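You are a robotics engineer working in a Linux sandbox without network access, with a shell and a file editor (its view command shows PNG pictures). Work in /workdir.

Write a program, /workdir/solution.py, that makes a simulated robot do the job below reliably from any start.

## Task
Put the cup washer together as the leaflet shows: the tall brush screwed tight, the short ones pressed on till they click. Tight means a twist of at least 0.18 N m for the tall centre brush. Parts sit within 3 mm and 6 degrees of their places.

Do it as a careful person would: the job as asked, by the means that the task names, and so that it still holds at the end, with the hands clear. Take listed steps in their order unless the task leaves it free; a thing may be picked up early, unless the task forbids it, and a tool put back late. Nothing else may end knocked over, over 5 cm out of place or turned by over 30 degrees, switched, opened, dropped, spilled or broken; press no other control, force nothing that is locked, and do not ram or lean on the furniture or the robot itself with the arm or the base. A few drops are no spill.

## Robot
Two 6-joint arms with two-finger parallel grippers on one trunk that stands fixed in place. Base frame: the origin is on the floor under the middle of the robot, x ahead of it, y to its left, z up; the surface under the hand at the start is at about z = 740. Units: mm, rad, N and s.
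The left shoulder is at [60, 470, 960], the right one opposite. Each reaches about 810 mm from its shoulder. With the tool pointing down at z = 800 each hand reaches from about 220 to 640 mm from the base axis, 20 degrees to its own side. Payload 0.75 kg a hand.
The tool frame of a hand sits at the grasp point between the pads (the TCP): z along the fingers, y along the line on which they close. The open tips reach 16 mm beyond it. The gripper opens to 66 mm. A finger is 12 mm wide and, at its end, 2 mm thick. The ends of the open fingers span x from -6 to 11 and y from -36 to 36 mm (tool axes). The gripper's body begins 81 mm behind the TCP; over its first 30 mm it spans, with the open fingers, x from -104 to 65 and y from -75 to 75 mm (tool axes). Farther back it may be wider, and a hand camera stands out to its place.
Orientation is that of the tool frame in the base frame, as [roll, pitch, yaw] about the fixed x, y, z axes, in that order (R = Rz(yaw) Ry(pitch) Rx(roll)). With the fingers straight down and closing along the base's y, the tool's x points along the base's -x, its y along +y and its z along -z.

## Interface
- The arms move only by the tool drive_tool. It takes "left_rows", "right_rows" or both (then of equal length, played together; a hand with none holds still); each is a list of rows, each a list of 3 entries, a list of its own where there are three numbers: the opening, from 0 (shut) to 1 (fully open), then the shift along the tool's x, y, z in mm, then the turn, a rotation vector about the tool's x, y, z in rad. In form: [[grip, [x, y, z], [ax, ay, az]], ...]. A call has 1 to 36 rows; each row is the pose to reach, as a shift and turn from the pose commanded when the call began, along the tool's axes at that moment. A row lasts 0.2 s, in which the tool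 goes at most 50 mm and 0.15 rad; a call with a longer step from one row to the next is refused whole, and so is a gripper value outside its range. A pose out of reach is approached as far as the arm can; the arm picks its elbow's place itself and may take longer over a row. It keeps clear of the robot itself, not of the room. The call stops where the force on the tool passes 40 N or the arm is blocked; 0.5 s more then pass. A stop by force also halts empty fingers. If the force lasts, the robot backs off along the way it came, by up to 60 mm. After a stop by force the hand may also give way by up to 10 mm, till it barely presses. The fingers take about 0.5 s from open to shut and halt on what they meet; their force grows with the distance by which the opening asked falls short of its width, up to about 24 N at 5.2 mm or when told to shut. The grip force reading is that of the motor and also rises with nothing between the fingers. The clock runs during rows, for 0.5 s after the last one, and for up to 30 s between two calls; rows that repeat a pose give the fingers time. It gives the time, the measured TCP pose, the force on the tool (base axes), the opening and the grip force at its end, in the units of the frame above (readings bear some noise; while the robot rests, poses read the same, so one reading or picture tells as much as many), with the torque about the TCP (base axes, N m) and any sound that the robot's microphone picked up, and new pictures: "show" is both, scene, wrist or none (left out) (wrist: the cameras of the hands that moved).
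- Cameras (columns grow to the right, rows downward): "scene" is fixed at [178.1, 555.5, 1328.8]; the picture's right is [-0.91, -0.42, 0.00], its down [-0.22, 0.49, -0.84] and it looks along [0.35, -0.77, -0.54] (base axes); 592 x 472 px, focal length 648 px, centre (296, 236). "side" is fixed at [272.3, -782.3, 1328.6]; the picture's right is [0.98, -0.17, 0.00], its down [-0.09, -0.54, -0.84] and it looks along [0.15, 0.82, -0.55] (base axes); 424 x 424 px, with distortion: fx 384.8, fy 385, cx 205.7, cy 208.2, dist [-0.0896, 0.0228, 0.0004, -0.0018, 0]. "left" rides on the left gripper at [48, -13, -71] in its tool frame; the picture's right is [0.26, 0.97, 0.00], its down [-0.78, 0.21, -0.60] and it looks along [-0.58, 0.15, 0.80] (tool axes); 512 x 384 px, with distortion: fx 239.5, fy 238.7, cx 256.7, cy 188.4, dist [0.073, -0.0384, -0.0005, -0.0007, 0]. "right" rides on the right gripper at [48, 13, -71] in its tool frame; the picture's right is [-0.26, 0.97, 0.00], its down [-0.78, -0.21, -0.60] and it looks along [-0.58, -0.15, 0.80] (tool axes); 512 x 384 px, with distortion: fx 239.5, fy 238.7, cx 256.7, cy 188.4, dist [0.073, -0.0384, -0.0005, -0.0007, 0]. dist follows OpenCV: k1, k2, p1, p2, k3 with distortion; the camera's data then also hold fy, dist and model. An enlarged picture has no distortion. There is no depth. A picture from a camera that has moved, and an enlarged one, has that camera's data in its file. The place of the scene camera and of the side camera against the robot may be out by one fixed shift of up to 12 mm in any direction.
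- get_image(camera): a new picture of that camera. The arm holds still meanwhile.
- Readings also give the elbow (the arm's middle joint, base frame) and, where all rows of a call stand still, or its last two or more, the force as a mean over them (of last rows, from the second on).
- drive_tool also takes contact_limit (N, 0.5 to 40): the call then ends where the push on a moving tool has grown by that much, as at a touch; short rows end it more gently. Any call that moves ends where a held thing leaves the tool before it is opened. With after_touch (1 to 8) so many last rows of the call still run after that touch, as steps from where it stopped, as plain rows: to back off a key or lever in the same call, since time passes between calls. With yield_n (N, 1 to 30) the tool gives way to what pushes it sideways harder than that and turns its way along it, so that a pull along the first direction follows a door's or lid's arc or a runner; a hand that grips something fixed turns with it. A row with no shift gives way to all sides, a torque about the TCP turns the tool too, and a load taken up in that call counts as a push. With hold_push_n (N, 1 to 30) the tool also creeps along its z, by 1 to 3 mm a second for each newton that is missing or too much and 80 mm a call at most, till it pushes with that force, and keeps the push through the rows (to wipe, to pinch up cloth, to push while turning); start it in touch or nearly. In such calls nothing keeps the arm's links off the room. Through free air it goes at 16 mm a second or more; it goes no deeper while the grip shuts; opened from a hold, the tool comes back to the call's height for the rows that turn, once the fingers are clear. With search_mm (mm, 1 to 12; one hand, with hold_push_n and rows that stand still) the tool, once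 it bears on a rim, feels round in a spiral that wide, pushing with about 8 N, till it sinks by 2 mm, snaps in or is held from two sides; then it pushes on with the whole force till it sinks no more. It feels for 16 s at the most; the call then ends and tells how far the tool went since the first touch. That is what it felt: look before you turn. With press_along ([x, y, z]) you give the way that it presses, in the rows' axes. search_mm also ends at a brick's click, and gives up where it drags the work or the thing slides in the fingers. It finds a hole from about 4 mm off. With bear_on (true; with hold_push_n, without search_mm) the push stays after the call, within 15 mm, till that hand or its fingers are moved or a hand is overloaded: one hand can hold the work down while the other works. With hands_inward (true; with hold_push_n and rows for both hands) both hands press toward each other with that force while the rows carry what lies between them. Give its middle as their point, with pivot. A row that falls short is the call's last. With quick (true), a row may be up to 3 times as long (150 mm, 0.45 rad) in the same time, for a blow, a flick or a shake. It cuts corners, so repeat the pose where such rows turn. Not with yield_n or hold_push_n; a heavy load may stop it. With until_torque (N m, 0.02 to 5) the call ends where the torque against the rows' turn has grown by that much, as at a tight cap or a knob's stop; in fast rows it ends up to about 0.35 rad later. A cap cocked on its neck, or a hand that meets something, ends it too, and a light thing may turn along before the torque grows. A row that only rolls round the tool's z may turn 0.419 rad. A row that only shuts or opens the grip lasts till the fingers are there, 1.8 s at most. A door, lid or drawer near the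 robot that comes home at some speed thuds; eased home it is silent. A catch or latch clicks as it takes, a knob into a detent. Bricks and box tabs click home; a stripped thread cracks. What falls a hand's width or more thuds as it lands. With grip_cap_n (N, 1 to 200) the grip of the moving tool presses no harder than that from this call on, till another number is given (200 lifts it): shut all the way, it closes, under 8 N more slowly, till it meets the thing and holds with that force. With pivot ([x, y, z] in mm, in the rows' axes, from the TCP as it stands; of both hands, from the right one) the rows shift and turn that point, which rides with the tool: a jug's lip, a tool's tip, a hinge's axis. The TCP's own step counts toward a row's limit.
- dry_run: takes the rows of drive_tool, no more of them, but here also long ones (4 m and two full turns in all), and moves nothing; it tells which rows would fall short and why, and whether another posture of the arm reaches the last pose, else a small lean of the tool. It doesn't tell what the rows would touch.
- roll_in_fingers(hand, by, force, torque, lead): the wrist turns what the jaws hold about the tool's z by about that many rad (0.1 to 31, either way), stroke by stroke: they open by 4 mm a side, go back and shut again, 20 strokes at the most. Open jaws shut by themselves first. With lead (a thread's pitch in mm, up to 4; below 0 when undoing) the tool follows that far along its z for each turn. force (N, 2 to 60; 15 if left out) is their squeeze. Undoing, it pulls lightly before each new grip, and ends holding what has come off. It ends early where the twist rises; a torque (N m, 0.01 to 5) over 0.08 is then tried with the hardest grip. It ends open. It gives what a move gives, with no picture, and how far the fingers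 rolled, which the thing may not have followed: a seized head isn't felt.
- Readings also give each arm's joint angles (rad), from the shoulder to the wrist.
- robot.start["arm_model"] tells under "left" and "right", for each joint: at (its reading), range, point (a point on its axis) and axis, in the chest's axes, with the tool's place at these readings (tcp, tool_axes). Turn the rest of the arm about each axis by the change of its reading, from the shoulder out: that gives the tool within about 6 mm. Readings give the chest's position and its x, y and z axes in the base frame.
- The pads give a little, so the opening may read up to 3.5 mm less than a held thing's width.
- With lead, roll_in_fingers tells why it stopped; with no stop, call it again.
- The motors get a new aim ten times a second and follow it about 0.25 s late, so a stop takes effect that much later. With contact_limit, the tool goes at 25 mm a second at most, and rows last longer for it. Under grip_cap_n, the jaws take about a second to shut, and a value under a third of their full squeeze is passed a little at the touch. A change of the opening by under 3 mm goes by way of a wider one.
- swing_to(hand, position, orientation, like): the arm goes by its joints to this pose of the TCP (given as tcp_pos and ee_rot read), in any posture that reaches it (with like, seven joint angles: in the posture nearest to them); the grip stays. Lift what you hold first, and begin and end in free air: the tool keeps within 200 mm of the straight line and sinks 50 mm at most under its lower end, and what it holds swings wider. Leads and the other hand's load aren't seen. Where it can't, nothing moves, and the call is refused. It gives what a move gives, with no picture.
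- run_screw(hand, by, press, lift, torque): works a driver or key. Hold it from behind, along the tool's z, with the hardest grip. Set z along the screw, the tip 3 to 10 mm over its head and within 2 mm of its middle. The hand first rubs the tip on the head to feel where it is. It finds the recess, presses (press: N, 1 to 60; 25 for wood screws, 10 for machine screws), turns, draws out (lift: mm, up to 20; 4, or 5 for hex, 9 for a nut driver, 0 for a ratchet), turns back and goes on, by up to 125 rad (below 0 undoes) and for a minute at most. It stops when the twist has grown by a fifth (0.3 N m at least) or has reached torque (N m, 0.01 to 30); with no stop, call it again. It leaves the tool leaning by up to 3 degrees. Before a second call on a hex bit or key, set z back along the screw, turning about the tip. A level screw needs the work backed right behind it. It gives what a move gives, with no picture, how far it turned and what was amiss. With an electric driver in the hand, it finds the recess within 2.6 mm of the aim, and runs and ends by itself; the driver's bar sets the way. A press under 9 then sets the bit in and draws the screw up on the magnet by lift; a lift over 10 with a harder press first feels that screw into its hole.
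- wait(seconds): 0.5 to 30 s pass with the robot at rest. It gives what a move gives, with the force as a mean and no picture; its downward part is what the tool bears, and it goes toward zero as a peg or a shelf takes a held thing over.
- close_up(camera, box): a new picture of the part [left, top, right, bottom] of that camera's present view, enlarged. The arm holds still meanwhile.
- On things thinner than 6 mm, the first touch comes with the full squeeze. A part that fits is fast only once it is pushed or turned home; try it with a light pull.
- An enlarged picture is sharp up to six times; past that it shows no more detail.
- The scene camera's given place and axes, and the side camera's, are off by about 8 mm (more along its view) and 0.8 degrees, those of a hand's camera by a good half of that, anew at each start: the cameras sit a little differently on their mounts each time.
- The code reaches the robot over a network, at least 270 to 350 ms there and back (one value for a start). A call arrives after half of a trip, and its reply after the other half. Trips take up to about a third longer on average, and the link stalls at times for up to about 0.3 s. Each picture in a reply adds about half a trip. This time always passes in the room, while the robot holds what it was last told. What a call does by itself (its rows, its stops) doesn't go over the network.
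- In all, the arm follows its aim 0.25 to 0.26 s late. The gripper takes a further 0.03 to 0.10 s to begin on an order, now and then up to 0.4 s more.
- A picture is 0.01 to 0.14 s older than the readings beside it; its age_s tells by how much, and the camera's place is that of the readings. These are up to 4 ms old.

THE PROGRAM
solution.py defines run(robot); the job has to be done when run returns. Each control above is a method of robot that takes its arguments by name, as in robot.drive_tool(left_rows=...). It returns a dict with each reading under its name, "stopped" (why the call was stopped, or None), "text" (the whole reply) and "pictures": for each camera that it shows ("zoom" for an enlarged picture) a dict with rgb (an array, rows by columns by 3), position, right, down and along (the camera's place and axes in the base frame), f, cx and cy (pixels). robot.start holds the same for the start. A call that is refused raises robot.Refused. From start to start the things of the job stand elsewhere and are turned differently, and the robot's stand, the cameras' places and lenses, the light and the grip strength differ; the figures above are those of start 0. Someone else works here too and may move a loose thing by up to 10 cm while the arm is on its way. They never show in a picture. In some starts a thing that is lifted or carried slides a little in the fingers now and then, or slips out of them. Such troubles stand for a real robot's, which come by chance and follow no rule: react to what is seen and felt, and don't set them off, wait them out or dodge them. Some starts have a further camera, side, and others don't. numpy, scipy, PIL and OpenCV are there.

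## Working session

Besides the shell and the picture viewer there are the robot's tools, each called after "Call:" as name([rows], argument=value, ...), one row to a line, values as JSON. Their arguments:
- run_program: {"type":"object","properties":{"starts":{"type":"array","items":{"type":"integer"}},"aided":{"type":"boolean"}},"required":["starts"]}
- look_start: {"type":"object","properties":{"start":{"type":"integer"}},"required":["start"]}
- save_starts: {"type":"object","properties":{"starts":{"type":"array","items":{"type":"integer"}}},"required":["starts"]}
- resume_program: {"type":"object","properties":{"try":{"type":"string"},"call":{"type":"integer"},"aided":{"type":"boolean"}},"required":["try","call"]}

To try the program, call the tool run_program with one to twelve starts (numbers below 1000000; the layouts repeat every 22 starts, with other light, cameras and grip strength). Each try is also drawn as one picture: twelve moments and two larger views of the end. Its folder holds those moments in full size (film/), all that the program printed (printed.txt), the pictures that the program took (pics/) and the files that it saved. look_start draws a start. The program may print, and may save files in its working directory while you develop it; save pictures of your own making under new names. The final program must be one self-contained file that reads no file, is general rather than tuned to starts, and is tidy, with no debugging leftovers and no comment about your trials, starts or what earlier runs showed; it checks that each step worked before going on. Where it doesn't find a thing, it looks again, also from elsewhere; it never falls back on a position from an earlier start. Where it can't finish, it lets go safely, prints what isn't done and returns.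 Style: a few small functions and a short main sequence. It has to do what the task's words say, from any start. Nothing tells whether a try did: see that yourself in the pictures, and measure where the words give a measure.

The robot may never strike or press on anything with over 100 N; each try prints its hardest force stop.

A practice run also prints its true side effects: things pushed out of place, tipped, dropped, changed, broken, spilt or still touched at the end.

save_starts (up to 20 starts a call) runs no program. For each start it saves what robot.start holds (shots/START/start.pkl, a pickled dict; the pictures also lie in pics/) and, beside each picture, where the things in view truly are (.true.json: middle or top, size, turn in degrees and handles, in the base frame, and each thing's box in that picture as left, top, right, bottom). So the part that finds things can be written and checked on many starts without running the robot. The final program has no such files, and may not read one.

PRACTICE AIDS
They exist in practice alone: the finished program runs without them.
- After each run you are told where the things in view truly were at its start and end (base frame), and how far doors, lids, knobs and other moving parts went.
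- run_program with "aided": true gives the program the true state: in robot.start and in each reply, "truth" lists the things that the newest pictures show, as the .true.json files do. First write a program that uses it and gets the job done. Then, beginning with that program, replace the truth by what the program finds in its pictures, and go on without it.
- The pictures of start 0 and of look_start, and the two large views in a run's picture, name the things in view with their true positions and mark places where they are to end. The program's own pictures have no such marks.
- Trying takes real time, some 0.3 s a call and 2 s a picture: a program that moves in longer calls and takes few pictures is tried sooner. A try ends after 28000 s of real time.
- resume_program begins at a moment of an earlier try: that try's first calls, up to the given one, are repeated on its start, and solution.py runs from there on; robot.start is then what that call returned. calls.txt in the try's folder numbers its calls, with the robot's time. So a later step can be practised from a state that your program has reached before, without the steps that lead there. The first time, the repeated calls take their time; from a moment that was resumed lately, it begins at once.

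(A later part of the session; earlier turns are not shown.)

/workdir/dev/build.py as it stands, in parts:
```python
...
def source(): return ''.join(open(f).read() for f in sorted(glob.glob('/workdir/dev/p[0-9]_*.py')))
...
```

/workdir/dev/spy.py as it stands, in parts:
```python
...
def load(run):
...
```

```bash
cd /workdir && cat dev/spy.py dev/moves.py dev/stub.py dev/build.py; cat dev/dbg.py
```

```text
"""Dev wrapper: records calls, replays them."""
import pickle,sys,glob,cv2,numpy as np,time
class Spy:
    def __init__(s,robot):
        s.r=robot;s.real={};s.start=robot.start;s.Refused=robot.Refused;s.f=open('calls.pkl','wb');pickle.dump(robot.start,s.f);s.n=0;s.truth=robot.start.get('truth');s.t=0
        sys.stdout=open('out.txt','w',buffering=1)
    def __getattr__(s,name):
        def call(**kw):
            t0=time.time()
            try: r=getattr(s.r,name)(**kw);s.real[name]=s.real.get(name,0)+time.time()-t0
            except s.Refused as e:
                print('REFUSED',name,e);pickle.dump((name,kw,str(e)),s.f);raise
            s.n+=1;s.truth=r.get('truth') or s.truth;s.t=r.get('t',s.t)
            c=dict(r);c['pictures']={k:{a:b for a,b in p.items() if a!='rgb'} for k,p in (r.get('pictures') or {}).items()}
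            pickle.dump((name,kw,c),s.f);s.f.flush()
            x=[l for l in r['text'].split('\n') if not l.startswith(('t:','left_','right_','chest','left joints','right joints'))]
            if x and name not in('close_up','get_image'): print('   #%d t=%s'%(s.n,r.get('t')),*x)
            return r
        return call
def load(run):
    f=open(run+'/calls.pkl','rb');start=pickle.load(f);calls=[]
    zs=sorted(glob.glob(run+'/pics/*_zoom.png'),key=lambda n:int(n.split('/')[-1].split('_')[0]));k=0
    while 1:
        try: c=pickle.load(f)
        except EOFError: break
        if isinstance(c[2],dict) and 'zoom' in c[2]['pictures']: c[2]['pictures']['zoom']['file']=zs[k] if k<len(zs) else None;k+=1
        calls.append(c)
    return start,calls
class End(BaseException): pass
class Replay:
    class Refused(Exception): pass
    def __init__(s,run):
        s.start,s.calls=load(run);s.n=0;s.truth=s.start.get('truth');s.t=0
    def __getattr__(s,name):
        def call(**kw):
            while s.n<len(s.calls) and s.calls[s.n][0]=='get_image' and name!='get_image': s.n+=1
            if s.n>=len(s.calls) or s.calls[s.n][0]!=name: raise End(f'{s.n} {name}')
            r=s.calls[s.n][2];s.n+=1
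            if isinstance(r,str): raise s.Refused(r)
            r=dict(r);s.truth=r.get('truth') or s.truth;s.t=r.get('t',s.t)
            if 'zoom' in r['pictures']: r['pictures']={'zoom':dict(r['pictures']['zoom'],rgb=cv2.imread(r['pictures']['zoom']['file'])[...,::-1])}
            return r
        return call
import sys;sys.path.insert(0,'/workdir/dev');import spy
start,calls=spy.load(sys.argv[1]);key=sys.argv[2];lo,hi=map(int,sys.argv[3:5]) if len(sys.argv)>3 else (0,99999);last=None
for n,(name,kw,r) in enumerate(calls,1):
    if not isinstance(r,dict) or not lo<=n<=hi: continue
    ts=[(t['centre'],t.get('yaw'),t.get('tilt')) for t in r.get('truth') or [] if key in t['name']]
    if ts:
        new=[t for t in ts if t not in (last or [])]
        if new: print(n,'(prev seen %s)'%globals().get('seen'),r['t'],new,'L',r.get('left_tcp_pos'),'R',r.get('right_tcp_pos'))
        last=(last or [])+new;seen=n
import sys
sys.path.insert(0,'/workdir/dev')
import build
MISHAPS=5
exec(build.code())
exec(open('/workdir/dev/dbg.py').read())
import glob
def source(): return ''.join(open(f).read() for f in sorted(glob.glob('/workdir/dev/p[0-9]_*.py')))
def code():
    import linecache
    s=source();linecache.cache['core']=(len(s),None,s.splitlines(True),'core');return compile(s,'core','exec')
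# exec'd after the real source: adds logging against the truth
import spy,time,traceback,pickle
np.set_printoptions(precision=1,suppress=True,linewidth=220)
KINDS={'cup washer foot':'foot','splash pan':'pan','tie ring':'ring','tall centre brush':'tall','short side brush':'short'}
_S={}
def _true(kind,near):
    ts=[t for t in (_S['r'].truth or []) if KINDS.get(t['name'])==kind]
    return min(ts,key=lambda t:norm(t['centre']-near)) if ts else None
def _mid(p): return apply(p.T,SHAPES[p.kind][:,5].max()/2*Z)
def _err(p):
    t=_true(p.kind,_mid(p))
    return '%s %s tilt %.1f'%(p.kind,_mid(p),np.degrees(np.arccos(min(1,p.T[2,2]))))+(' err %s truetilt %s'%(_mid(p)-t['centre'],t.get('tilt')) if t else '')
def _say(*a): print('#%d t=%.0f'%(_S['r'].n,_S['r'].t),*a)
def _draw(view,parts,name):
    z=2;im=cv2.resize((view.rgb[...,::-1]*(.7+.3*view.open[...,None])).astype(np.uint8),None,fx=z,fy=z,interpolation=cv2.INTER_CUBIC)
    for part in parts:
        if part in view.edges:
            e=view.edges[part].misfit()*norm(part.middle-view.T[:3,3])/view.f;uv=view.pixels(apply(view.back@part.T,view.edges[part].points))
            for p,r in zip(uv,e): cv2.circle(im,tuple(np.int32((p+.5)*z)),3,(0,255,0) if abs(r)<.7 else (0,0,255),-1)
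    cv2.imwrite(name,im)
def _wrap(owner,name,before=None,after=None):
    f=getattr(owner,name) if owner else globals()[name]
    def g(*a,**k):
        if before: before(*a,**k)
        r=None
        try:
            r=f(*a,**k);return r
        finally:
            if after: after(r,*a,**k)
    if owner: setattr(owner,name,g)
    else: globals()[name]=g
def _refit(r,c,views,parts,*a,**k):
    for p in parts: _say('  refit',len(views),_err(p),'sup %.2f'%support(views,p),'x',p.x[:3],np.degrees(p.x[3:]))
    for k,v in enumerate(views): _draw(v,parts,'fit_%04d_%d.jpg'%(_S['r'].n,k))
_wrap(Cell,'refit',after=_refit)
def _found(r,c,views):
    for p in c.others(): _say('  found',_err(p),'sup %.2f'%support(views,p))
    for a in c.arms: print('     ',np.degrees(a.x[:10]),a.x[10:13],np.degrees(a.x[13:]))
_wrap(Cell,'find_parts',after=_found)
def _plan(c,p):
    A,B=p.part.T@p.hold,p.goal@p.hold
    _say('GRASP',p.part.kind,p.arm.name,'eff %.2f'%p.effort,A[:3,3].round(),'->',B[:3,3].round(),'tilt %.2f %.2f'%(np.arccos(-A[2,2]),np.arccos(-B[2,2])))
_wrap(Cell,'grasp',_plan,lambda r,c,p:_say('  width',c.arm.width(),c.arm.reply[c.arm.name+'_finger_force'],'off',twist(inv(p.part.T@p.hold)@c.arm.hand())*[1,1,1,57,57,57]))
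_wrap(Arm,'feel',after=lambda r,a,T,back,d,**k:_say('  feel',list(d)[-1],'short %.1f'%(r or 0),(a.hand()-T)[:3,3],'w',a.width()))
_wrap(Arm,'press',after=lambda r,a,n:_say('  press',n,a.hand()[:3,3],repr(a.heard[:30])))
_wrap(None,'stroke',after=lambda r,a,t:_say('  stroke',np.round(t[-11:],2).tolist(),a.hand()[:3,3],a.width()))
_wrap(None,'drag',after=lambda r,a,s:_say('  dragged',s,a.hand()[:3,3],a.width()))
def _keep(c,*d):
    _say('STEP',*d,'real %.0f'%(time.time()-_S['t0']));_S['c']=c
    if c.washer: pickle.dump(([(a.x,a.command,a.grip) for a in c.arms],c.arms.index(c.arm),[(p.kind,p.T,p.spread,p.tubes) for p in c.others()],c.relief,c.stock),open('state_%d.pkl'%_S['r'].n,'wb'))
_wrap(None,'persist',_keep)
_run=run
def run(robot):
    _S['r']=spy.Spy(robot);_S['t0']=time.time()
    try:
        if globals().get('RESUME'):
            c=Cell(_S['r']);A,k,P,c.relief,c.stock=pickle.load(open(RESUME,'rb'));c.calibrated=True;c.stock.sort(key=ORDER.index)
            for a,v in zip(c.arms,A): a.x,a.command,a.grip=v
            c.arm=c.arms[k];c.washer,*c.loose=[Part(*p) for p in P]
            for kind in ("pan","tall","short","short","short","short","ring")[-len(c.stock):][:globals().get('STEPS',9)]: persist(c,kind)
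        else: _run(_S['r'])
    except BaseException: traceback.print_exc(file=__import__('sys').stdout)
    _say('END real %.0f'%(time.time()-_S['t0']),{k:round(v) for k,v in _S['r'].real.items()})
if globals().get('MISHAPS') is not None:
    def _count(*a):
        _S['m']=_S.get('m',-(not globals().get('RESUME')))+1
        if _S['m']>MISHAPS: raise SystemExit
    _wrap(Cell,'survey',_count)
```

```bash
cd /workdir && cat > tmp/w.py <<'E'
import sys;sys.path.insert(0,'/workdir/dev');import spy,glob
for run in sorted(glob.glob('runs/030_*')):
    start,calls=spy.load(run);out=[]
    for n,(name,kw,r) in enumerate(calls,1):
        if isinstance(r,dict) and kw.get('grip_cap_n') in (6,):
            h='left' if 'left_rows' in kw else 'right'
            nx=calls[n]
            out.append((n,r[h+'_width'],r[h+'_finger_force'],round(r['t']-calls[n-2][2]['t'],1),nx[2][h+'_width']))
    print(run,out)
E
python tmp/w.py; grep -n "Mishap" runs/030_*/out.txt
```

```text
runs/030_start443 [(367, 12.0, 6.6, 2.7, 11.3), (413, 12.2, 7.1, 3.2, 11.4), (463, 12.5, 3.2, 2.5, 11.7), (504, 12.3, 6.1, 2.6, 11.5)]
runs/030_start448 [(378, 12.2, 5.9, 2.6, 11.7), (423, 12.3, 6.9, 2.6, 11.7), (461, 12.0, 6.2, 2.6, 11.8), (575, 12.6, 3.7, 2.5, 11.9), (617, 12.5, 3.4, 2.6, 11.9)]
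runs/030_start449 [(146, 12.5, 7.4, 2.7, 12.0), (403, 12.3, 6.3, 2.6, 11.5), (445, 12.2, 5.7, 2.6, 11.8), (490, 12.6, 7.1, 2.7, 11.8), (614, 12.5, 4.4, 2.6, 11.7), (657, 12.3, 6.0, 2.7, 11.3)]
runs/030_start451 [(156, 12.0, 7.0, 2.6, 11.6), (565, 12.5, 6.5, 3.4, 11.3), (607, 12.6, 5.3, 2.7, 11.4), (649, 12.3, 8.3, 2.7, 11.5), (690, 12.3, 8.7, 2.7, 11.9)]
runs/030_start456 [(379, 12.0, 6.8, 3.2, 11.5), (421, 12.5, 4.8, 2.6, 11.7), (464, 12.0, 5.2, 2.5, 11.5), (507, 12.3, 4.8, 2.5, 11.4)]
runs/030_start557 [(372, 12.3, 5.8, 2.6, 11.7), (414, 12.1, 7.2, 2.6, 11.4), (456, 12.6, 3.5, 2.6, 11.9), (563, 12.5, 3.9, 2.8, 11.8), (604, 12.3, 6.5, 2.7, 11.7)]
runs/030_start443/out.txt:135:Mishap: the tie ring is not where it should be
runs/030_start448/out.txt:106:Mishap: stopped in row 8 (left hand): the held thing left the tool; the commanded pose is now the measured one
runs/030_start448/out.txt:149:Mishap: the tie ring is not where it should be
runs/030_start449/out.txt:113:Mishap: stopped in row 12 (left hand): the held thing left the tool; the commanded pose is now the measured one
runs/030_start449/out.txt:155:Mishap: the tie ring is not where it should be
runs/030_start451/out.txt:39:Mishap: the splash pan is not in the fingers
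runs/030_start451/out.txt:41:Mishap: stopped in row 1 (right hand): the held thing left the tool; the commanded pose is now the measured one
```

```bash
cd /workdir && grep -n "#4[4-8][0-9] " runs/030_start443/out.txt | cut -c1-220; python dev/trace.py runs/030_start443 450 468
```

```text
97:#443 t=1038   refit 3 short [ 349.4 -121.6  818.1] tilt 0.2 err [-0.6 -0.6  0.1] truetilt 0 sup 0.52 x [ 0.6  0.8 -0. ] [ 0.1  0.1 -0. ]
98:#443 t=1038   refit 3 foot [349.7 -67.6 758.8] tilt 0.1 err [-1.3 -0.6 -0.2] truetilt 0 sup 0.72 x [ 0.2 -0.4 -0.1] [-0.  -0.  -0.3]
99:#443 t=1038 STEP short real 866
100:#443 t=1038 GRASP short left eff 1.83 [536.  38. 867.] -> [296. -66. 879.] tilt 0.45 0.45
101:#451 t=1063   refit 1 short [536.6  38.1 806.5] tilt 0.2 err [-0.4 -1.9  0.5] truetilt 0 sup 0.52 x [-0.1 -0.3 -0.1] [ 0.  0. -0.]
102:#453 t=1065   refit 1 short [536.4  38.5 806.3] tilt 0.3 err [-0.6 -1.5  0.3] truetilt 0 sup 0.55 x [-0.2  0.4 -0.1] [ 0. -0. -0.]
103:#462 t=1084   feel 0 short -0.3 [-0.3  0.5 -0.5] w 32.4
104:#464 t=1087   width 11.7 28.7 off [-3.8 -0.3 -5.7  0.  -0.1 -0.2]
105:#469 t=1102   refit 1 short [296.9 -67.5 862.6] tilt 0.1 err [-2.1 -0.5 -0.4] truetilt 0 sup 0.45 x [ 0.  -0.1  0.1] [-0.  0. -0.]
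106:#469 t=1102   refit 1 foot [348.6 -67.3 758.5] tilt 0.1 err [-2.4 -0.3 -0.5] truetilt 0 sup 0.72 x [-1.1  0.2 -0.3] [-0.  -0.   0.2]
107:#471 t=1108   feel 27 short 26.9 [-0.1  0.4 26.9] w 11.7
108:#472 t=1108   refit 1 short [294.4 -66.2 844.9] tilt 0.1 err [-1.6 -0.2 -1.1] truetilt 0 sup 0.46 x [ 0. -0. -0.] [-0.  0. -0.]
109:#472 t=1108   refit 1 foot [348.6 -67.6 758.4] tilt 0.1 err [-2.4 -0.6 -0.6] truetilt 0 sup 0.69 x [ 0.  -0.3 -0.1] [-0.1  0.   0.1]
110:#479 t=1122   feel 0 short 0.5 [ 0.4 -1.1  0.5] w 11.7
111:   #480 t=1123.9 heard: snap
112:#480 t=1124   press 8 [295.6 -66.9 882.8] ' snap'Traceback (most recent call last):
  File "/workdir/dev/trace.py", line 5, in <module>
    run='runs/'+sys.argv[1];lo,hi=map(int,sys.argv[2:4]);R=spy.Replay(run);arms={n:Arm(R,n) for n in('left','right')}
                                                           ~~~~~~~~~~^^^^^
  File "/workdir/dev/spy.py", line 33, in __init__
    s.start,s.calls=load(run);s.n=0;s.truth=s.start.get('truth');s.t=0
                    ~~~~^^^^^
  File "/workdir/dev/spy.py", line 21, in load
    f=open(run+'/calls.pkl','rb');start=pickle.load(f);calls=[]
FileNotFoundError: [Errno 2] No such file or directory: 'runs/runs/030_start443/calls.pkl'
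```

```bash
cd /workdir && for s in 443 448 449; do echo == $s; grep -B4 -A8 "tie ring is not" runs/030_start$s/out.txt | cut -c1-200; python dev/moves.py runs/030_start$s ring | cut -c1-200 | head -12; done
```

```text
== 443
#533 t=1242 STEP ring real 994
#533 t=1242 GRASP ring right eff 0.57 [ 490. -246.  758.] -> [314. -26. 873.] tilt 0.00 0.00
#540 t=1264   refit 1 ring [ 525.6 -285.2  745.6] tilt 0.1 err [ -5.4 -84.2  -0.4] truetilt 0 sup 0.01 x [ 0.6 -0.9 -0. ] [0. 0. 0.]
#540 t=1264   width 26.0 0.0 off [ -1.1  -0.2 -45.7   0.   -0.1  -0.2]
Mishap: the tie ring is not where it should be
#642 t=1522   found foot [349.8 -67.4 758.5] tilt 0.1 err [-1.2 -0.4 -0.5] truetilt 0 sup 0.50
#642 t=1522   found ring [ 529.7 -203.4  746. ] tilt 0.1 err [-1.3 -2.4 -0. ] truetilt 0 sup 0.51
      [-1.3 -0.  -0.2  3.  -0.4 -2.9 -0.5 -0.3  1.5  0.2] [0.4 1.6 1.2] [ 0.3 -0.1 -0.1]
      [ 0.2  0.1 -0.2 -1.4  0.9 -0.4 -0.3 -0.2  0.1  0.5] [-6.1 -2.8 -4.4] [ 0.1 -0.6 -0.3]
#642 t=1522 GRASP ring right eff 0.60 [ 493. -242.  758.] -> [ 389. -104.  874.] tilt 0.00 0.00
#646 t=1561   refit 1 ring [ 529.7 -203.3  746. ] tilt 0.1 err [-1.3 -2.3 -0. ] truetilt 0 sup 0.72 x [-0.1  0.1  0. ] [ 0. -0.  0.]
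#648 t=1564   refit 1 ring [ 529.7 -203.3  746. ] tilt 0.1 err [-1.3 -2.3  0. ] truetilt 0 sup 0.71 x [-0.  -0.   0.1] [ 0.  0. -0.]
#651 t=1571   feel 0 short -0.1 [ 0.5  0.7 -0.1] w 26.1
1 (prev seen None) 2.0 [([358.0, -65.0, 746.0], -45.0, 0)] L [362.8, 489.6, 1058.7] R [329.3, -129.8, 994.6]
104 (prev seen 103) 291.2 [([357.0, -65.0, 785.0], -45.0, 1)] L [360.2, 490.5, 1061.4] R [409.7, -66.8, 796.4]
105 (prev seen 104) 295.5 [([440.0, -209.0, 784.0], 27.0, 1)] L [360.2, 490.5, 1061.4] R [458.7, -158.2, 794.6]
106 (prev seen 105) 299.6 [([522.0, -281.0, 783.0], 90.0, 0)] L [360.2, 490.5, 1061.4] R [485.7, -239.9, 794.8]
107 (prev seen 106) 301.3 [([522.0, -281.0, 776.0], 90.0, 0)] L [360.2, 490.5, 1061.4] R [486.5, -240.4, 787.0]
108 (prev seen 107) 303.5 [([523.0, -281.0, 767.0], 90.0, 0)] L [360.2, 490.5, 1061.4] R [487.2, -239.9, 778.1]
109 (prev seen 108) 305.7 [([521.0, -282.0, 756.0], 90.0, 0)] L [360.2, 490.5, 1061.4] R [485.3, -240.8, 767.2]
110 (prev seen 109) 307.5 [([521.0, -282.0, 755.0], 90.0, 0)] L [360.2, 490.5, 1061.4] R [485.4, -241.0, 766.7]
111 (prev seen 110) 309.3 [([522.0, -281.0, 752.0], 90.0, 0)] L [360.2, 490.5, 1061.4] R [486.0, -240.3, 763.2]
112 (prev seen 111) 311.0 [([521.0, -282.0, 751.0], 90.0, 0)] L [360.2, 490.5, 1061.4] R [485.3, -240.5, 761.7]
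113 (prev seen 112) 312.9 [([522.0, -282.0, 746.0], 90.0, 0)] L [360.2, 490.5, 1061.4] R [485.7, -241.1, 757.6]
114 (prev seen 113) 314.7 [([523.0, -282.0, 746.0], 90.0, 0)] L [360.2, 490.5, 1061.4] R [486.7, -241.0, 757.2]
== 448
#646 t=1514 GRASP ring right eff 0.61 [ 499. -258.  759.] -> [381. -54. 874.] tilt 0.00 0.01
#653 t=1537   refit 1 ring [ 534.  -217.5  747.5] tilt 0.2 err [-7.  -3.5  1.5] truetilt 0 sup 0.68 x [-0.8 -0.   0.8] [-0.  -0.1 -0.2]
#655 t=1539   refit 1 ring [ 534.  -217.5  747.5] tilt 0.2 err [ 20.  -89.5   1.5] truetilt 0 sup 0.01 x [0. 0. 0.] [0. 0. 0.]
#655 t=1539   width 25.5 0.1 off [ -0.6  -1.  -26.2   0.1   0.    0. ]
Mishap: the tie ring is not where it should be
#757 t=1796   found foot [345.  -13.6 758.6] tilt 0.3 err [-4.  -1.6 -0.4] truetilt 0 sup 0.48
#757 t=1796   found ring [ 509.  -131.3  746.1] tilt 0.1 err [-5.  -3.3  0.1] truetilt 0 sup 0.45
      [ 0.3  0.1 -0.  -2.   0.5  4.   0.5 -0.1 -1.5 -1.5] [-3.7 -1.1 -2.1] [-0.2 -0.4 -0.2]
      [-1.7 -0.2 -0.   3.1  3.1 -4.   0.5  0.1  1.3 -0.9] [-0.8  0.6 -3. ] [0.  0.2 0.1]
#757 t=1796 GRASP ring right eff 0.65 [ 475. -173.  758.] -> [381. -54. 874.] tilt 0.00 0.01
#761 t=1835   refit 1 ring [ 508.4 -131.3  747. ] tilt 0.2 err [-5.6 -3.3  1. ] truetilt 0 sup 0.69 x [-0.5  0.   0.9] [-0.  -0.1 -0.1]
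#763 t=1837   refit 1 ring [ 508.5 -131.5  747.3] tilt 0.2 err [-5.5 -3.5  1.3] truetilt 0 sup 0.66 x [ 0.1 -0.2  0.3] [-0.  -0.1 -0. ]
#766 t=1844   feel 0 short 0.9 [0.3 0.1 0.9] w 25.6
1 (prev seen None) 1.8 [([358.0, -15.0, 746.0], -45.0, 0)] L [362.7, 488.8, 1058.2] R [335.0, -115.1, 993.5]
104 (prev seen 103) 284.0 [([358.0, -16.0, 746.0], -45.0, 0)] L [359.7, 491.2, 1061.1] R [356.6, -58.8, 757.1]
105 (prev seen 104) 287.2 [([358.0, -16.0, 785.0], -44.0, 0)] L [359.7, 491.2, 1061.1] R [356.9, -59.3, 795.8]
106 (prev seen 105) 288.9 [([358.0, -17.0, 800.0], -44.0, 0)] L [359.7, 491.2, 1061.1] R [357.2, -60.5, 810.6]
107 (prev seen 106) 292.9 [([538.0, -216.0, 793.0], -90.0, 1)] L [359.7, 491.2, 1061.1] R [502.0, -249.8, 810.9]
108 (prev seen 107) 294.7 [([538.0, -215.0, 771.0], -89.0, 1)] L [359.7, 491.2, 1061.1] R [502.7, -249.1, 788.7]
109 (prev seen 108) 296.9 [([538.0, -217.0, 760.0], -89.0, 1)] L [359.7, 491.2, 1061.1] R [502.5, -250.8, 778.1]
110 (prev seen 109) 299.2 [([537.0, -217.0, 748.0], -90.0, 1)] L [359.7, 491.2, 1061.1] R [501.4, -251.3, 765.7]
111 (prev seen 110) 300.8 [([539.0, -216.0, 748.0], -90.0, 0)] L [359.7, 491.2, 1061.1] R [503.3, -249.7, 766.4]
112 (prev seen 111) 302.7 [([538.0, -215.0, 747.0], -89.0, 1)] L [359.7, 491.2, 1061.1] R [502.1, -249.2, 763.8]
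113 (prev seen 112) 304.5 [([538.0, -215.0, 746.0], -89.0, 0)] L [359.7, 491.2, 1061.1] R [502.6, -249.4, 763.5]
114 (prev seen 113) 306.6 [([541.0, -214.0, 746.0], -90.0, 0)] L [359.7, 491.2, 1061.1] R [504.9, -247.7, 763.5]
== 449
#687 t=1643 STEP ring real 1293
#687 t=1643 GRASP ring right eff 0.66 [ 486. -158.  758.] -> [345.  -1. 874.] tilt 0.00 0.00
#694 t=1665   refit 1 ring [ 521.6 -198.   745.5] tilt 0.2 err [-29.4 -55.   -0.5] truetilt 0 sup 0.01 x [ 0.  -0.1  0. ] [0. 0. 0.]
#694 t=1665   width 26.0 0.0 off [  0.3   0.3 -46.3  -0.   -0.1  -0.2]
Mishap: the tie ring is not where it should be
#804 t=1942   found foot [387.   31.4 758.1] tilt 0.1 err [-1.  -3.6 -0.9] truetilt 0 sup 0.44
#804 t=1942   found ring [ 548.1 -148.   745.4] tilt 0.1 err [-2.9 -5.  -0.6] truetilt 0 sup 0.43
      [-1.4  0.2  0.   2.3 -1.7  0.9 -0.4  0.9  0.4 -1.8] [-4.3  5.5 -2.1] [ 0.3 -0.1 -0. ]
      [ 0.   0.1  0.2 -1.8  1.1 -1.9 -0.1  0.9 -0.9 -1.3] [-0.1 -3.   2.7] [ 0.1 -0.3 -0.2]
#804 t=1942 GRASP ring right eff 0.74 [ 508. -184.  757.] -> [344.  -1. 874.] tilt 0.00 0.00
#810 t=1989   refit 1 ring [ 548.  -147.4  745.7] tilt 0.2 err [-3.  -4.4 -0.3] truetilt 0 sup 0.68 x [-0.1  0.6  0.3] [ 0.1 -0.1  0.1]
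#812 t=1991   refit 1 ring [ 548.1 -147.4  745.6] tilt 0.3 err [-2.9 -4.4 -0.4] truetilt 0 sup 0.65 x [ 0.2  0.  -0. ] [ 0.1 -0.  -0. ]
#815 t=1999   feel 0 short -0.1 [ 0.   0.3 -0.1] w 26.0
1 (prev seen None) 1.7 [([348.0, 40.0, 746.0], -1.0, 0)] L [362.7, 488.3, 1058.4] R [341.2, -92.6, 977.5]
105 (prev seen 104) 291.8 [([348.0, 40.0, 783.0], -1.0, 0)] L [360.2, 491.2, 1061.0] R [383.5, 6.8, 796.7]
106 (prev seen 105) 293.6 [([348.0, 40.0, 795.0], -1.0, 1)] L [360.2, 491.2, 1061.0] R [383.5, 7.1, 808.6]
107 (prev seen 106) 297.1 [([454.0, -66.0, 796.0], -47.0, 0)] L [360.2, 491.2, 1061.0] R [452.9, -116.5, 809.2]
108 (prev seen 107) 300.6 [([523.0, -194.0, 799.0], -89.0, 0)] L [360.2, 491.2, 1061.0] R [486.6, -232.0, 811.3]
109 (prev seen 108) 302.4 [([523.0, -193.0, 777.0], -89.0, 0)] L [360.2, 491.2, 1061.0] R [487.3, -231.0, 790.0]
110 (prev seen 109) 304.7 [([523.0, -194.0, 767.0], -89.0, 0)] L [360.2, 491.2, 1061.0] R [487.1, -232.3, 779.8]
111 (prev seen 110) 307.0 [([521.0, -195.0, 756.0], -89.0, 0)] L [360.2, 491.2, 1061.0] R [485.1, -233.3, 768.9]
112 (prev seen 111) 308.7 [([524.0, -194.0, 754.0], -89.0, 0)] L [360.2, 491.2, 1061.0] R [487.3, -232.6, 766.4]
113 (prev seen 112) 310.4 [([523.0, -194.0, 753.0], -89.0, 0)] L [360.2, 491.2, 1061.0] R [487.2, -232.8, 765.9]
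114 (prev seen 113) 312.2 [([522.0, -196.0, 750.0], -89.0, 0)] L [360.2, 491.2, 1061.0] R [485.9, -233.9, 762.5]
115 (prev seen 114) 314.2 [([521.0, -195.0, 746.0], -89.0, 0)] L [360.2, 491.2, 1061.0] R [485.3, -234.0, 759.1]Traceback (most recent call last):
  File "/workdir/dev/moves.py", line 8, in <module>
    if new: print(n,'(prev seen %s)'%globals().get('seen'),r['t'],new,'L',r.get('left_tcp_pos'),'R',r.get('right_tcp_pos'))
                                                           ~^^^^^
KeyError: 't'
```

```bash
cd /workdir && cat dev/trace.py; python dev/trace.py 030_start443 452 468
```

```text
# trace.py RUN lo hi: hand pose (calibrated), joint lag behind the command, forces
exec(open('/workdir/dev/off2.py').read())
import glob
np.set_printoptions(precision=1)
run='runs/'+sys.argv[1];lo,hi=map(int,sys.argv[2:4]);R=spy.Replay(run);arms={n:Arm(R,n) for n in('left','right')}
for a,v in zip(arms.values(),pickle.load(open(sorted(glob.glob(run+'/state_*.pkl'))[0],'rb'))[0]): a.x=v[0]
cmd={n:a.chain(a.joints())[0] for n,a in arms.items()}
for n,(name,kw,r) in enumerate(R.calls[:hi],1):
    if name=='swing_to': h=kw['hand'];cmd[h]=pose(kw['position'],Rotation.from_euler('xyz',kw['orientation']).as_matrix())
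    elif name=='drive_tool':
        h='left' if 'left_rows' in kw else 'right';row=kw[h+'_rows'][-1];cmd[h]=cmd[h]@nudge(np.r_[row[1],row[2]])
    else:
        if n>=lo: print(n,'PIC',[(KINDS[t['name']],t['centre'],t['yaw'],t['tilt']) for t in r.get('truth') or [] if t['name'] in KINDS and norm((t['centre']-a.hand()[:3,3])[:2])<110])
        continue
    a=arms[h];a.reply=r;q=a.joints()
    if n>=lo: print(n,h[0],a.hand()[:3,3],'lean',a.hand()[:2,2]*115,'w',a.width(),'lag',np.int32((q-a.solve(cmd[h])-a.slack(q)[0])*1000),'F',np.int32(r[h+'_force']),r['text'].partition('heard:')[2][:12])
452 l [525.5  37.3 893.8] lean [50.5  0.1] w 32.4 lag [ 0 -4 -5  0  4  0] F [-14  16  -3] 
453 PIC [('short', [537.0, 40.0, 806.0], -122.0, 0), ('short', [592.0, 105.0, 798.0], -23.0, 0)]
454 l [529.8  37.6 880.4] lean [50.   0.5] w 32.4 lag [  0   3 -10  -1   7  -2] F [ 7 -8  0] 
455 l [534.3  37.1 870.1] lean [50.2  0.3] w 32.4 lag [ -1   5 -11  -1   4   1] F [ 4 -4  0] 
456 l [534.9  37.7 862.1] lean [49.7  0.2] w 32.4 lag [-1  4  4 -3 -7  3] F [ 16 -17   0] 
457 l [536.2  36.8 870.6] lean [50.6 -0.3] w 32.4 lag [-1 -1 -5 -3  0  3] F [-9  9 -3] 
458 l [535.7  38.4 868.4] lean [50.   0.8] w 32.4 lag [ -1   4 -11  -1  10   2] F [-2  2 -1] 
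459 l [536.9  38.4 865.5] lean [49.9  0.1] w 32.4 lag [ 1  5 -6 -5  0  2] F [ 16 -18   2] 
460 l [536.3  38.6 871.3] lean [50.5  0.3] w 32.4 lag [ 0 -2 -6 -2  6  0] F [-11  14  -4] 
461 l [536.8  37.7 869.9] lean [50.7 -0.1] w 32.4 lag [ 0  0 -6 -2  0 -1] F [ 6 -5  1] 
462 l [535.7  38.7 866.2] lean [50.   0.6] w 32.4 lag [ 0  1 -2 -3  1  3] F [-11  13  -3] 
463 l [536.6  37.8 872. ] lean [50.4  0.4] w 12.5 lag [  0   2 -21  -3  15   3] F [ 1 -3  0] 
464 l [537.   38.  873.4] lean [50.4  0.4] w 11.7 lag [  0   2 -26  -4  18   4] F [-16  18   0] 
465 l [537.   36.9 913.3] lean [50.   0.5] w 11.7 lag [  0  14 -28  -3  16   4] F [-13  14  -4] 
466 l [ 520.6   51.  1057.6] lean [ 63.3 -12. ] w 11.7 lag [  0  -8  20  -1 -14   0] F [ 11 -13   7] 
467 l [ 295.5  -67.9 1058.9] lean [ 17.8 -46.8] w 11.7 lag [ 0  2  2 -3 -4  1] F [  7 -18   7] 
468 l [296.9 -67.6 928.2] lean [ 18.5 -47. ] w 11.7 lag [ 0  0 -5  1  2  0] F [-1  2  0] 
```

```bash
cd /workdir && for s in 451 456; do echo == $s; awk '/STEP tall/{f=1} /STEP short/{f=0} f' runs/030_start$s/out.txt | cut -c1-190 | head -24; done
```

```text
== 451
#407 t=1036 STEP tall real 1015
#407 t=1036 GRASP tall left eff 0.89 [463.  57. 895.] -> [349. -69. 906.] tilt 0.30 0.29
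#414 t=1057   refit 1 tall [461.8  59.2 823.5] tilt 0.3 err [ 1.8 -0.8  2.5] truetilt 0 sup 0.77 x [-1.   0.9 -0.3] [-0. -0.  0.]
#416 t=1059   refit 1 tall [462.2  58.9 823.1] tilt 0.3 err [ 2.2 -1.1  2.1] truetilt 0 sup 0.78 x [ 0.4 -0.3 -0.4] [ 0. -0.  0.]
#419 t=1066   feel 0 short 0.0 [0.4 0.5 0. ] w 48.2
#420 t=1068   width 26.0 33.1 off [-0.3  0.5 -0.2  0.  -0.1  0.2]
#424 t=1076   refit 1 tall [349.8 -66.5 874.7] tilt 0.6 err [ 2.8 -1.5 12.7] truetilt 0 sup 0.16 x [-0.3  0.3 -0.3] [-0. -0.  0.]
#424 t=1076   refit 1 foot [347.7 -66.4 759.5] tilt 0.5 err [ 2.7 -0.4  0.5] truetilt 0 sup 0.49 x [-1.3  0.3 -0.1] [-0.  -0.   0.1]
#426 t=1081   feel 23 short 23.4 [ 0.3  0.8 23.4] w 25.5
#427 t=1081   refit 1 tall [348.2 -66.1 857.6] tilt 0.4 err [ 3.2 -2.1 12.6] truetilt 1 sup 0.18 x [-0.1  0.2 -0.3] [-0. -0.  0.]
#427 t=1081   refit 1 foot [348.2 -66.7 759.4] tilt 0.5 err [ 3.2 -0.7  0.4] truetilt 0 sup 0.52 x [ 0.5 -0.3 -0.1] [ 0.  -0.   0.1]
#434 t=1096   feel 0 short 16.0 [ 0.6 -2.4 16. ] w 25.5
#436 t=1098   refit 1 tall [348.2 -66.5 848.5] tilt 0.7 err [ 3.2 -1.5  3.5] truetilt 0 sup 0.35 x [ 0.3  0.8 -0.3] [-0.1  0.   0. ]
#436 t=1098   refit 1 foot [348.2 -66.9 759.2] tilt 0.5 err [ 3.2 -0.9  0.2] truetilt 0 sup 0.48 x [ 0.  -0.2 -0.1] [ 0. -0. -0.]
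#444 t=1114   feel 0 short 6.6 [ 0.8 -1.2  6.6] w 25.5
#445 t=1116   press 3 [349.  -71.6 922.2] ''
#455 t=1143   refit 1 tall [349.1 -67.7 838.1] tilt 0.5 err [ 4.1 -1.7  1.1] truetilt 0 sup 0.80 x [ 0.8  0.3 -0.1] [0. 0. 0.]
#457 t=1146   refit 1 tall [348.7 -67.2 837.9] tilt 0.5 err [ 3.7 -1.2  0.9] truetilt 0 sup 0.83 x [-0.5  0.3 -0.2] [ 0.  0. -0.]
#460 t=1153   feel 0 short 0.4 [0.6 0.1 0.4] w 48.0
#471 t=1172   stroke [0.09, 0.01, 0.06, 0.06, 0.05, 0.05, 0.06, 0.09, 0.11, 0.05] [348.1 -67.  905.4] 26.7
#479 t=1190   feel 0 short 0.0 [0.6 0.4 0. ] w 47.8
#490 t=1210   stroke [0.05, 0.1, 0.1, 0.08, 0.01, 0.04, 0.08, 0.02, 0.05, 0.13, 0.09] [348.6 -67.6 905.7] 26.7
#495 t=1223   feel 0 short -0.7 [ 0.2 -0.5 -0.7] w 47.7
#506 t=1242   stroke [0.09, 0.03, 0.11, 0.01, 0.1, 0.05, 0.07, 0.05, 0.04, 0.08, 0.03] [348.2 -67.4 904.4] 26.6
== 456
#230 t=582 STEP tall real 552
#230 t=582 GRASP tall left eff 0.26 [458. 159. 891.] -> [352.  31. 904.] tilt 0.00 0.01
#237 t=603   refit 1 tall [455.7 160.7 821.5] tilt 0.1 err [-4.3  0.7  0.5] truetilt 0 sup 0.82 x [-0.2 -0.1 -0.3] [-0. -0. -0.]
#239 t=606   refit 1 tall [455.9 160.8 821.3] tilt 0.1 err [-4.1  0.8  0.3] truetilt 0 sup 0.80 x [ 0.3  0.1 -0.3] [-0. -0.  0.]
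#243 t=615   feel 0 short 0.9 [ 0.3 -0.   0.9] w 48.1
#244 t=616   width 26.2 32.3 off [-0.5  0.6 -1.1 -0.1 -0.1 -0.1]
#248 t=625   refit 1 tall [350.5  35.1 878. ] tilt 0.4 err [-4.5  1.1 -0. ] truetilt 0 sup 0.68 x [-0.1 -0.2 -0.7] [ 0. -0. -0.]
#248 t=625   refit 1 foot [350.   34.5 759.1] tilt 0.3 err [-6.  -0.5  0.1] truetilt 0 sup 0.56 x [-0.4  0.1 -0.5] [-0.   0.  -0.2]
#250 t=630   feel 23 short 21.8 [ 0.5 -0.2 21.8] w 26.2
#251 t=630   refit 1 tall [350.8  33.8 855.7] tilt 0.1 err [-4.2 -0.2 -1.3] truetilt 0 sup 0.72 x [ 0.1 -0.  -0.2] [-0.  0. -0.]
#251 t=630   refit 1 foot [351.   33.  758.6] tilt 0.3 err [-5.  -2.  -0.4] truetilt 0 sup 0.60 x [ 1.  -1.4 -0.6] [-0.   0.  -0.1]
#258 t=644   feel 0 short 13.4 [ 0.4 -1.3 13.4] w 26.2
#260 t=647   refit 1 tall [350.8  33.1 859.4] tilt 0.3 err [-4.2  0.1 -0.6] truetilt 1 sup 0.70 x [ 0.2 -0.1 -0.2] [0. 0. 0.]
#260 t=647   refit 1 foot [350.2  34.1 758.4] tilt 0.2 err [-5.8 -0.9 -0.6] truetilt 0 sup 0.54 x [-0.9  1.1 -0.1] [-0.  0.  0.]
#266 t=659   feel 0 short 2.4 [ 2.6 -0.5  2.4] w 26.2
#267 t=662   press 3 [354.7  31.2 907.3] ''
#273 t=675   refit 1 tall [351.1  36.  837.4] tilt 0.3 err [-4.9  1.   0.4] truetilt 0 sup 0.81 x [ 0.7  2.2 -0.1] [ 0.  0. -0.]
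#275 t=677   refit 1 tall [351.5  35.3 837.1] tilt 0.3 err [-4.5  0.3  0.1] truetilt 0 sup 0.82 x [ 0.4 -0.6 -0.3] [ 0. -0. -0.]
#278 t=684   feel 0 short 0.8 [ 0.4 -0.6  0.8] w 48.4
#289 t=704   stroke [0.05, 0.05, 0.06, 0.07, 0.1, 0.02, 0.07, 0.11, 0.05, 0.06] [351.9  35.3 905.6] 26.6
#295 t=719   feel 0 short 0.9 [-0.  -0.6  0.9] w 47.4
#306 t=739   stroke [0.06, 0.06, 0.09, 0.1, 0.08, 0.05, 0.13, 0.1, 0.14, 0.05, 0.11] [352.   35.1 905.8] 26.6
#312 t=754   feel 0 short 0.8 [-0.2  0.   0.8] w 47.9
#323 t=774   stroke [0.11, 0.08, 0.08, 0.04, 0.08, 0.06, 0.07, 0.09, 0.08, 0.08, 0.08] [351.9  35.3 905. ] 26.6
```

```bash
cd /workdir && python -c "import sys;sys.path.insert(0,'dev');import build;open('solution.py','w').write(build.source())" && python -m pyflakes solution.py 2>&1 | head; python -c "import ast;ast.parse(open('/workdir/solution.py').read())" && diff solution.py dev/v029.py && echo same; grep -n "open(\|truth\|pickle" solution.py
```

```text
python3.13: No module named pyflakes
same
```

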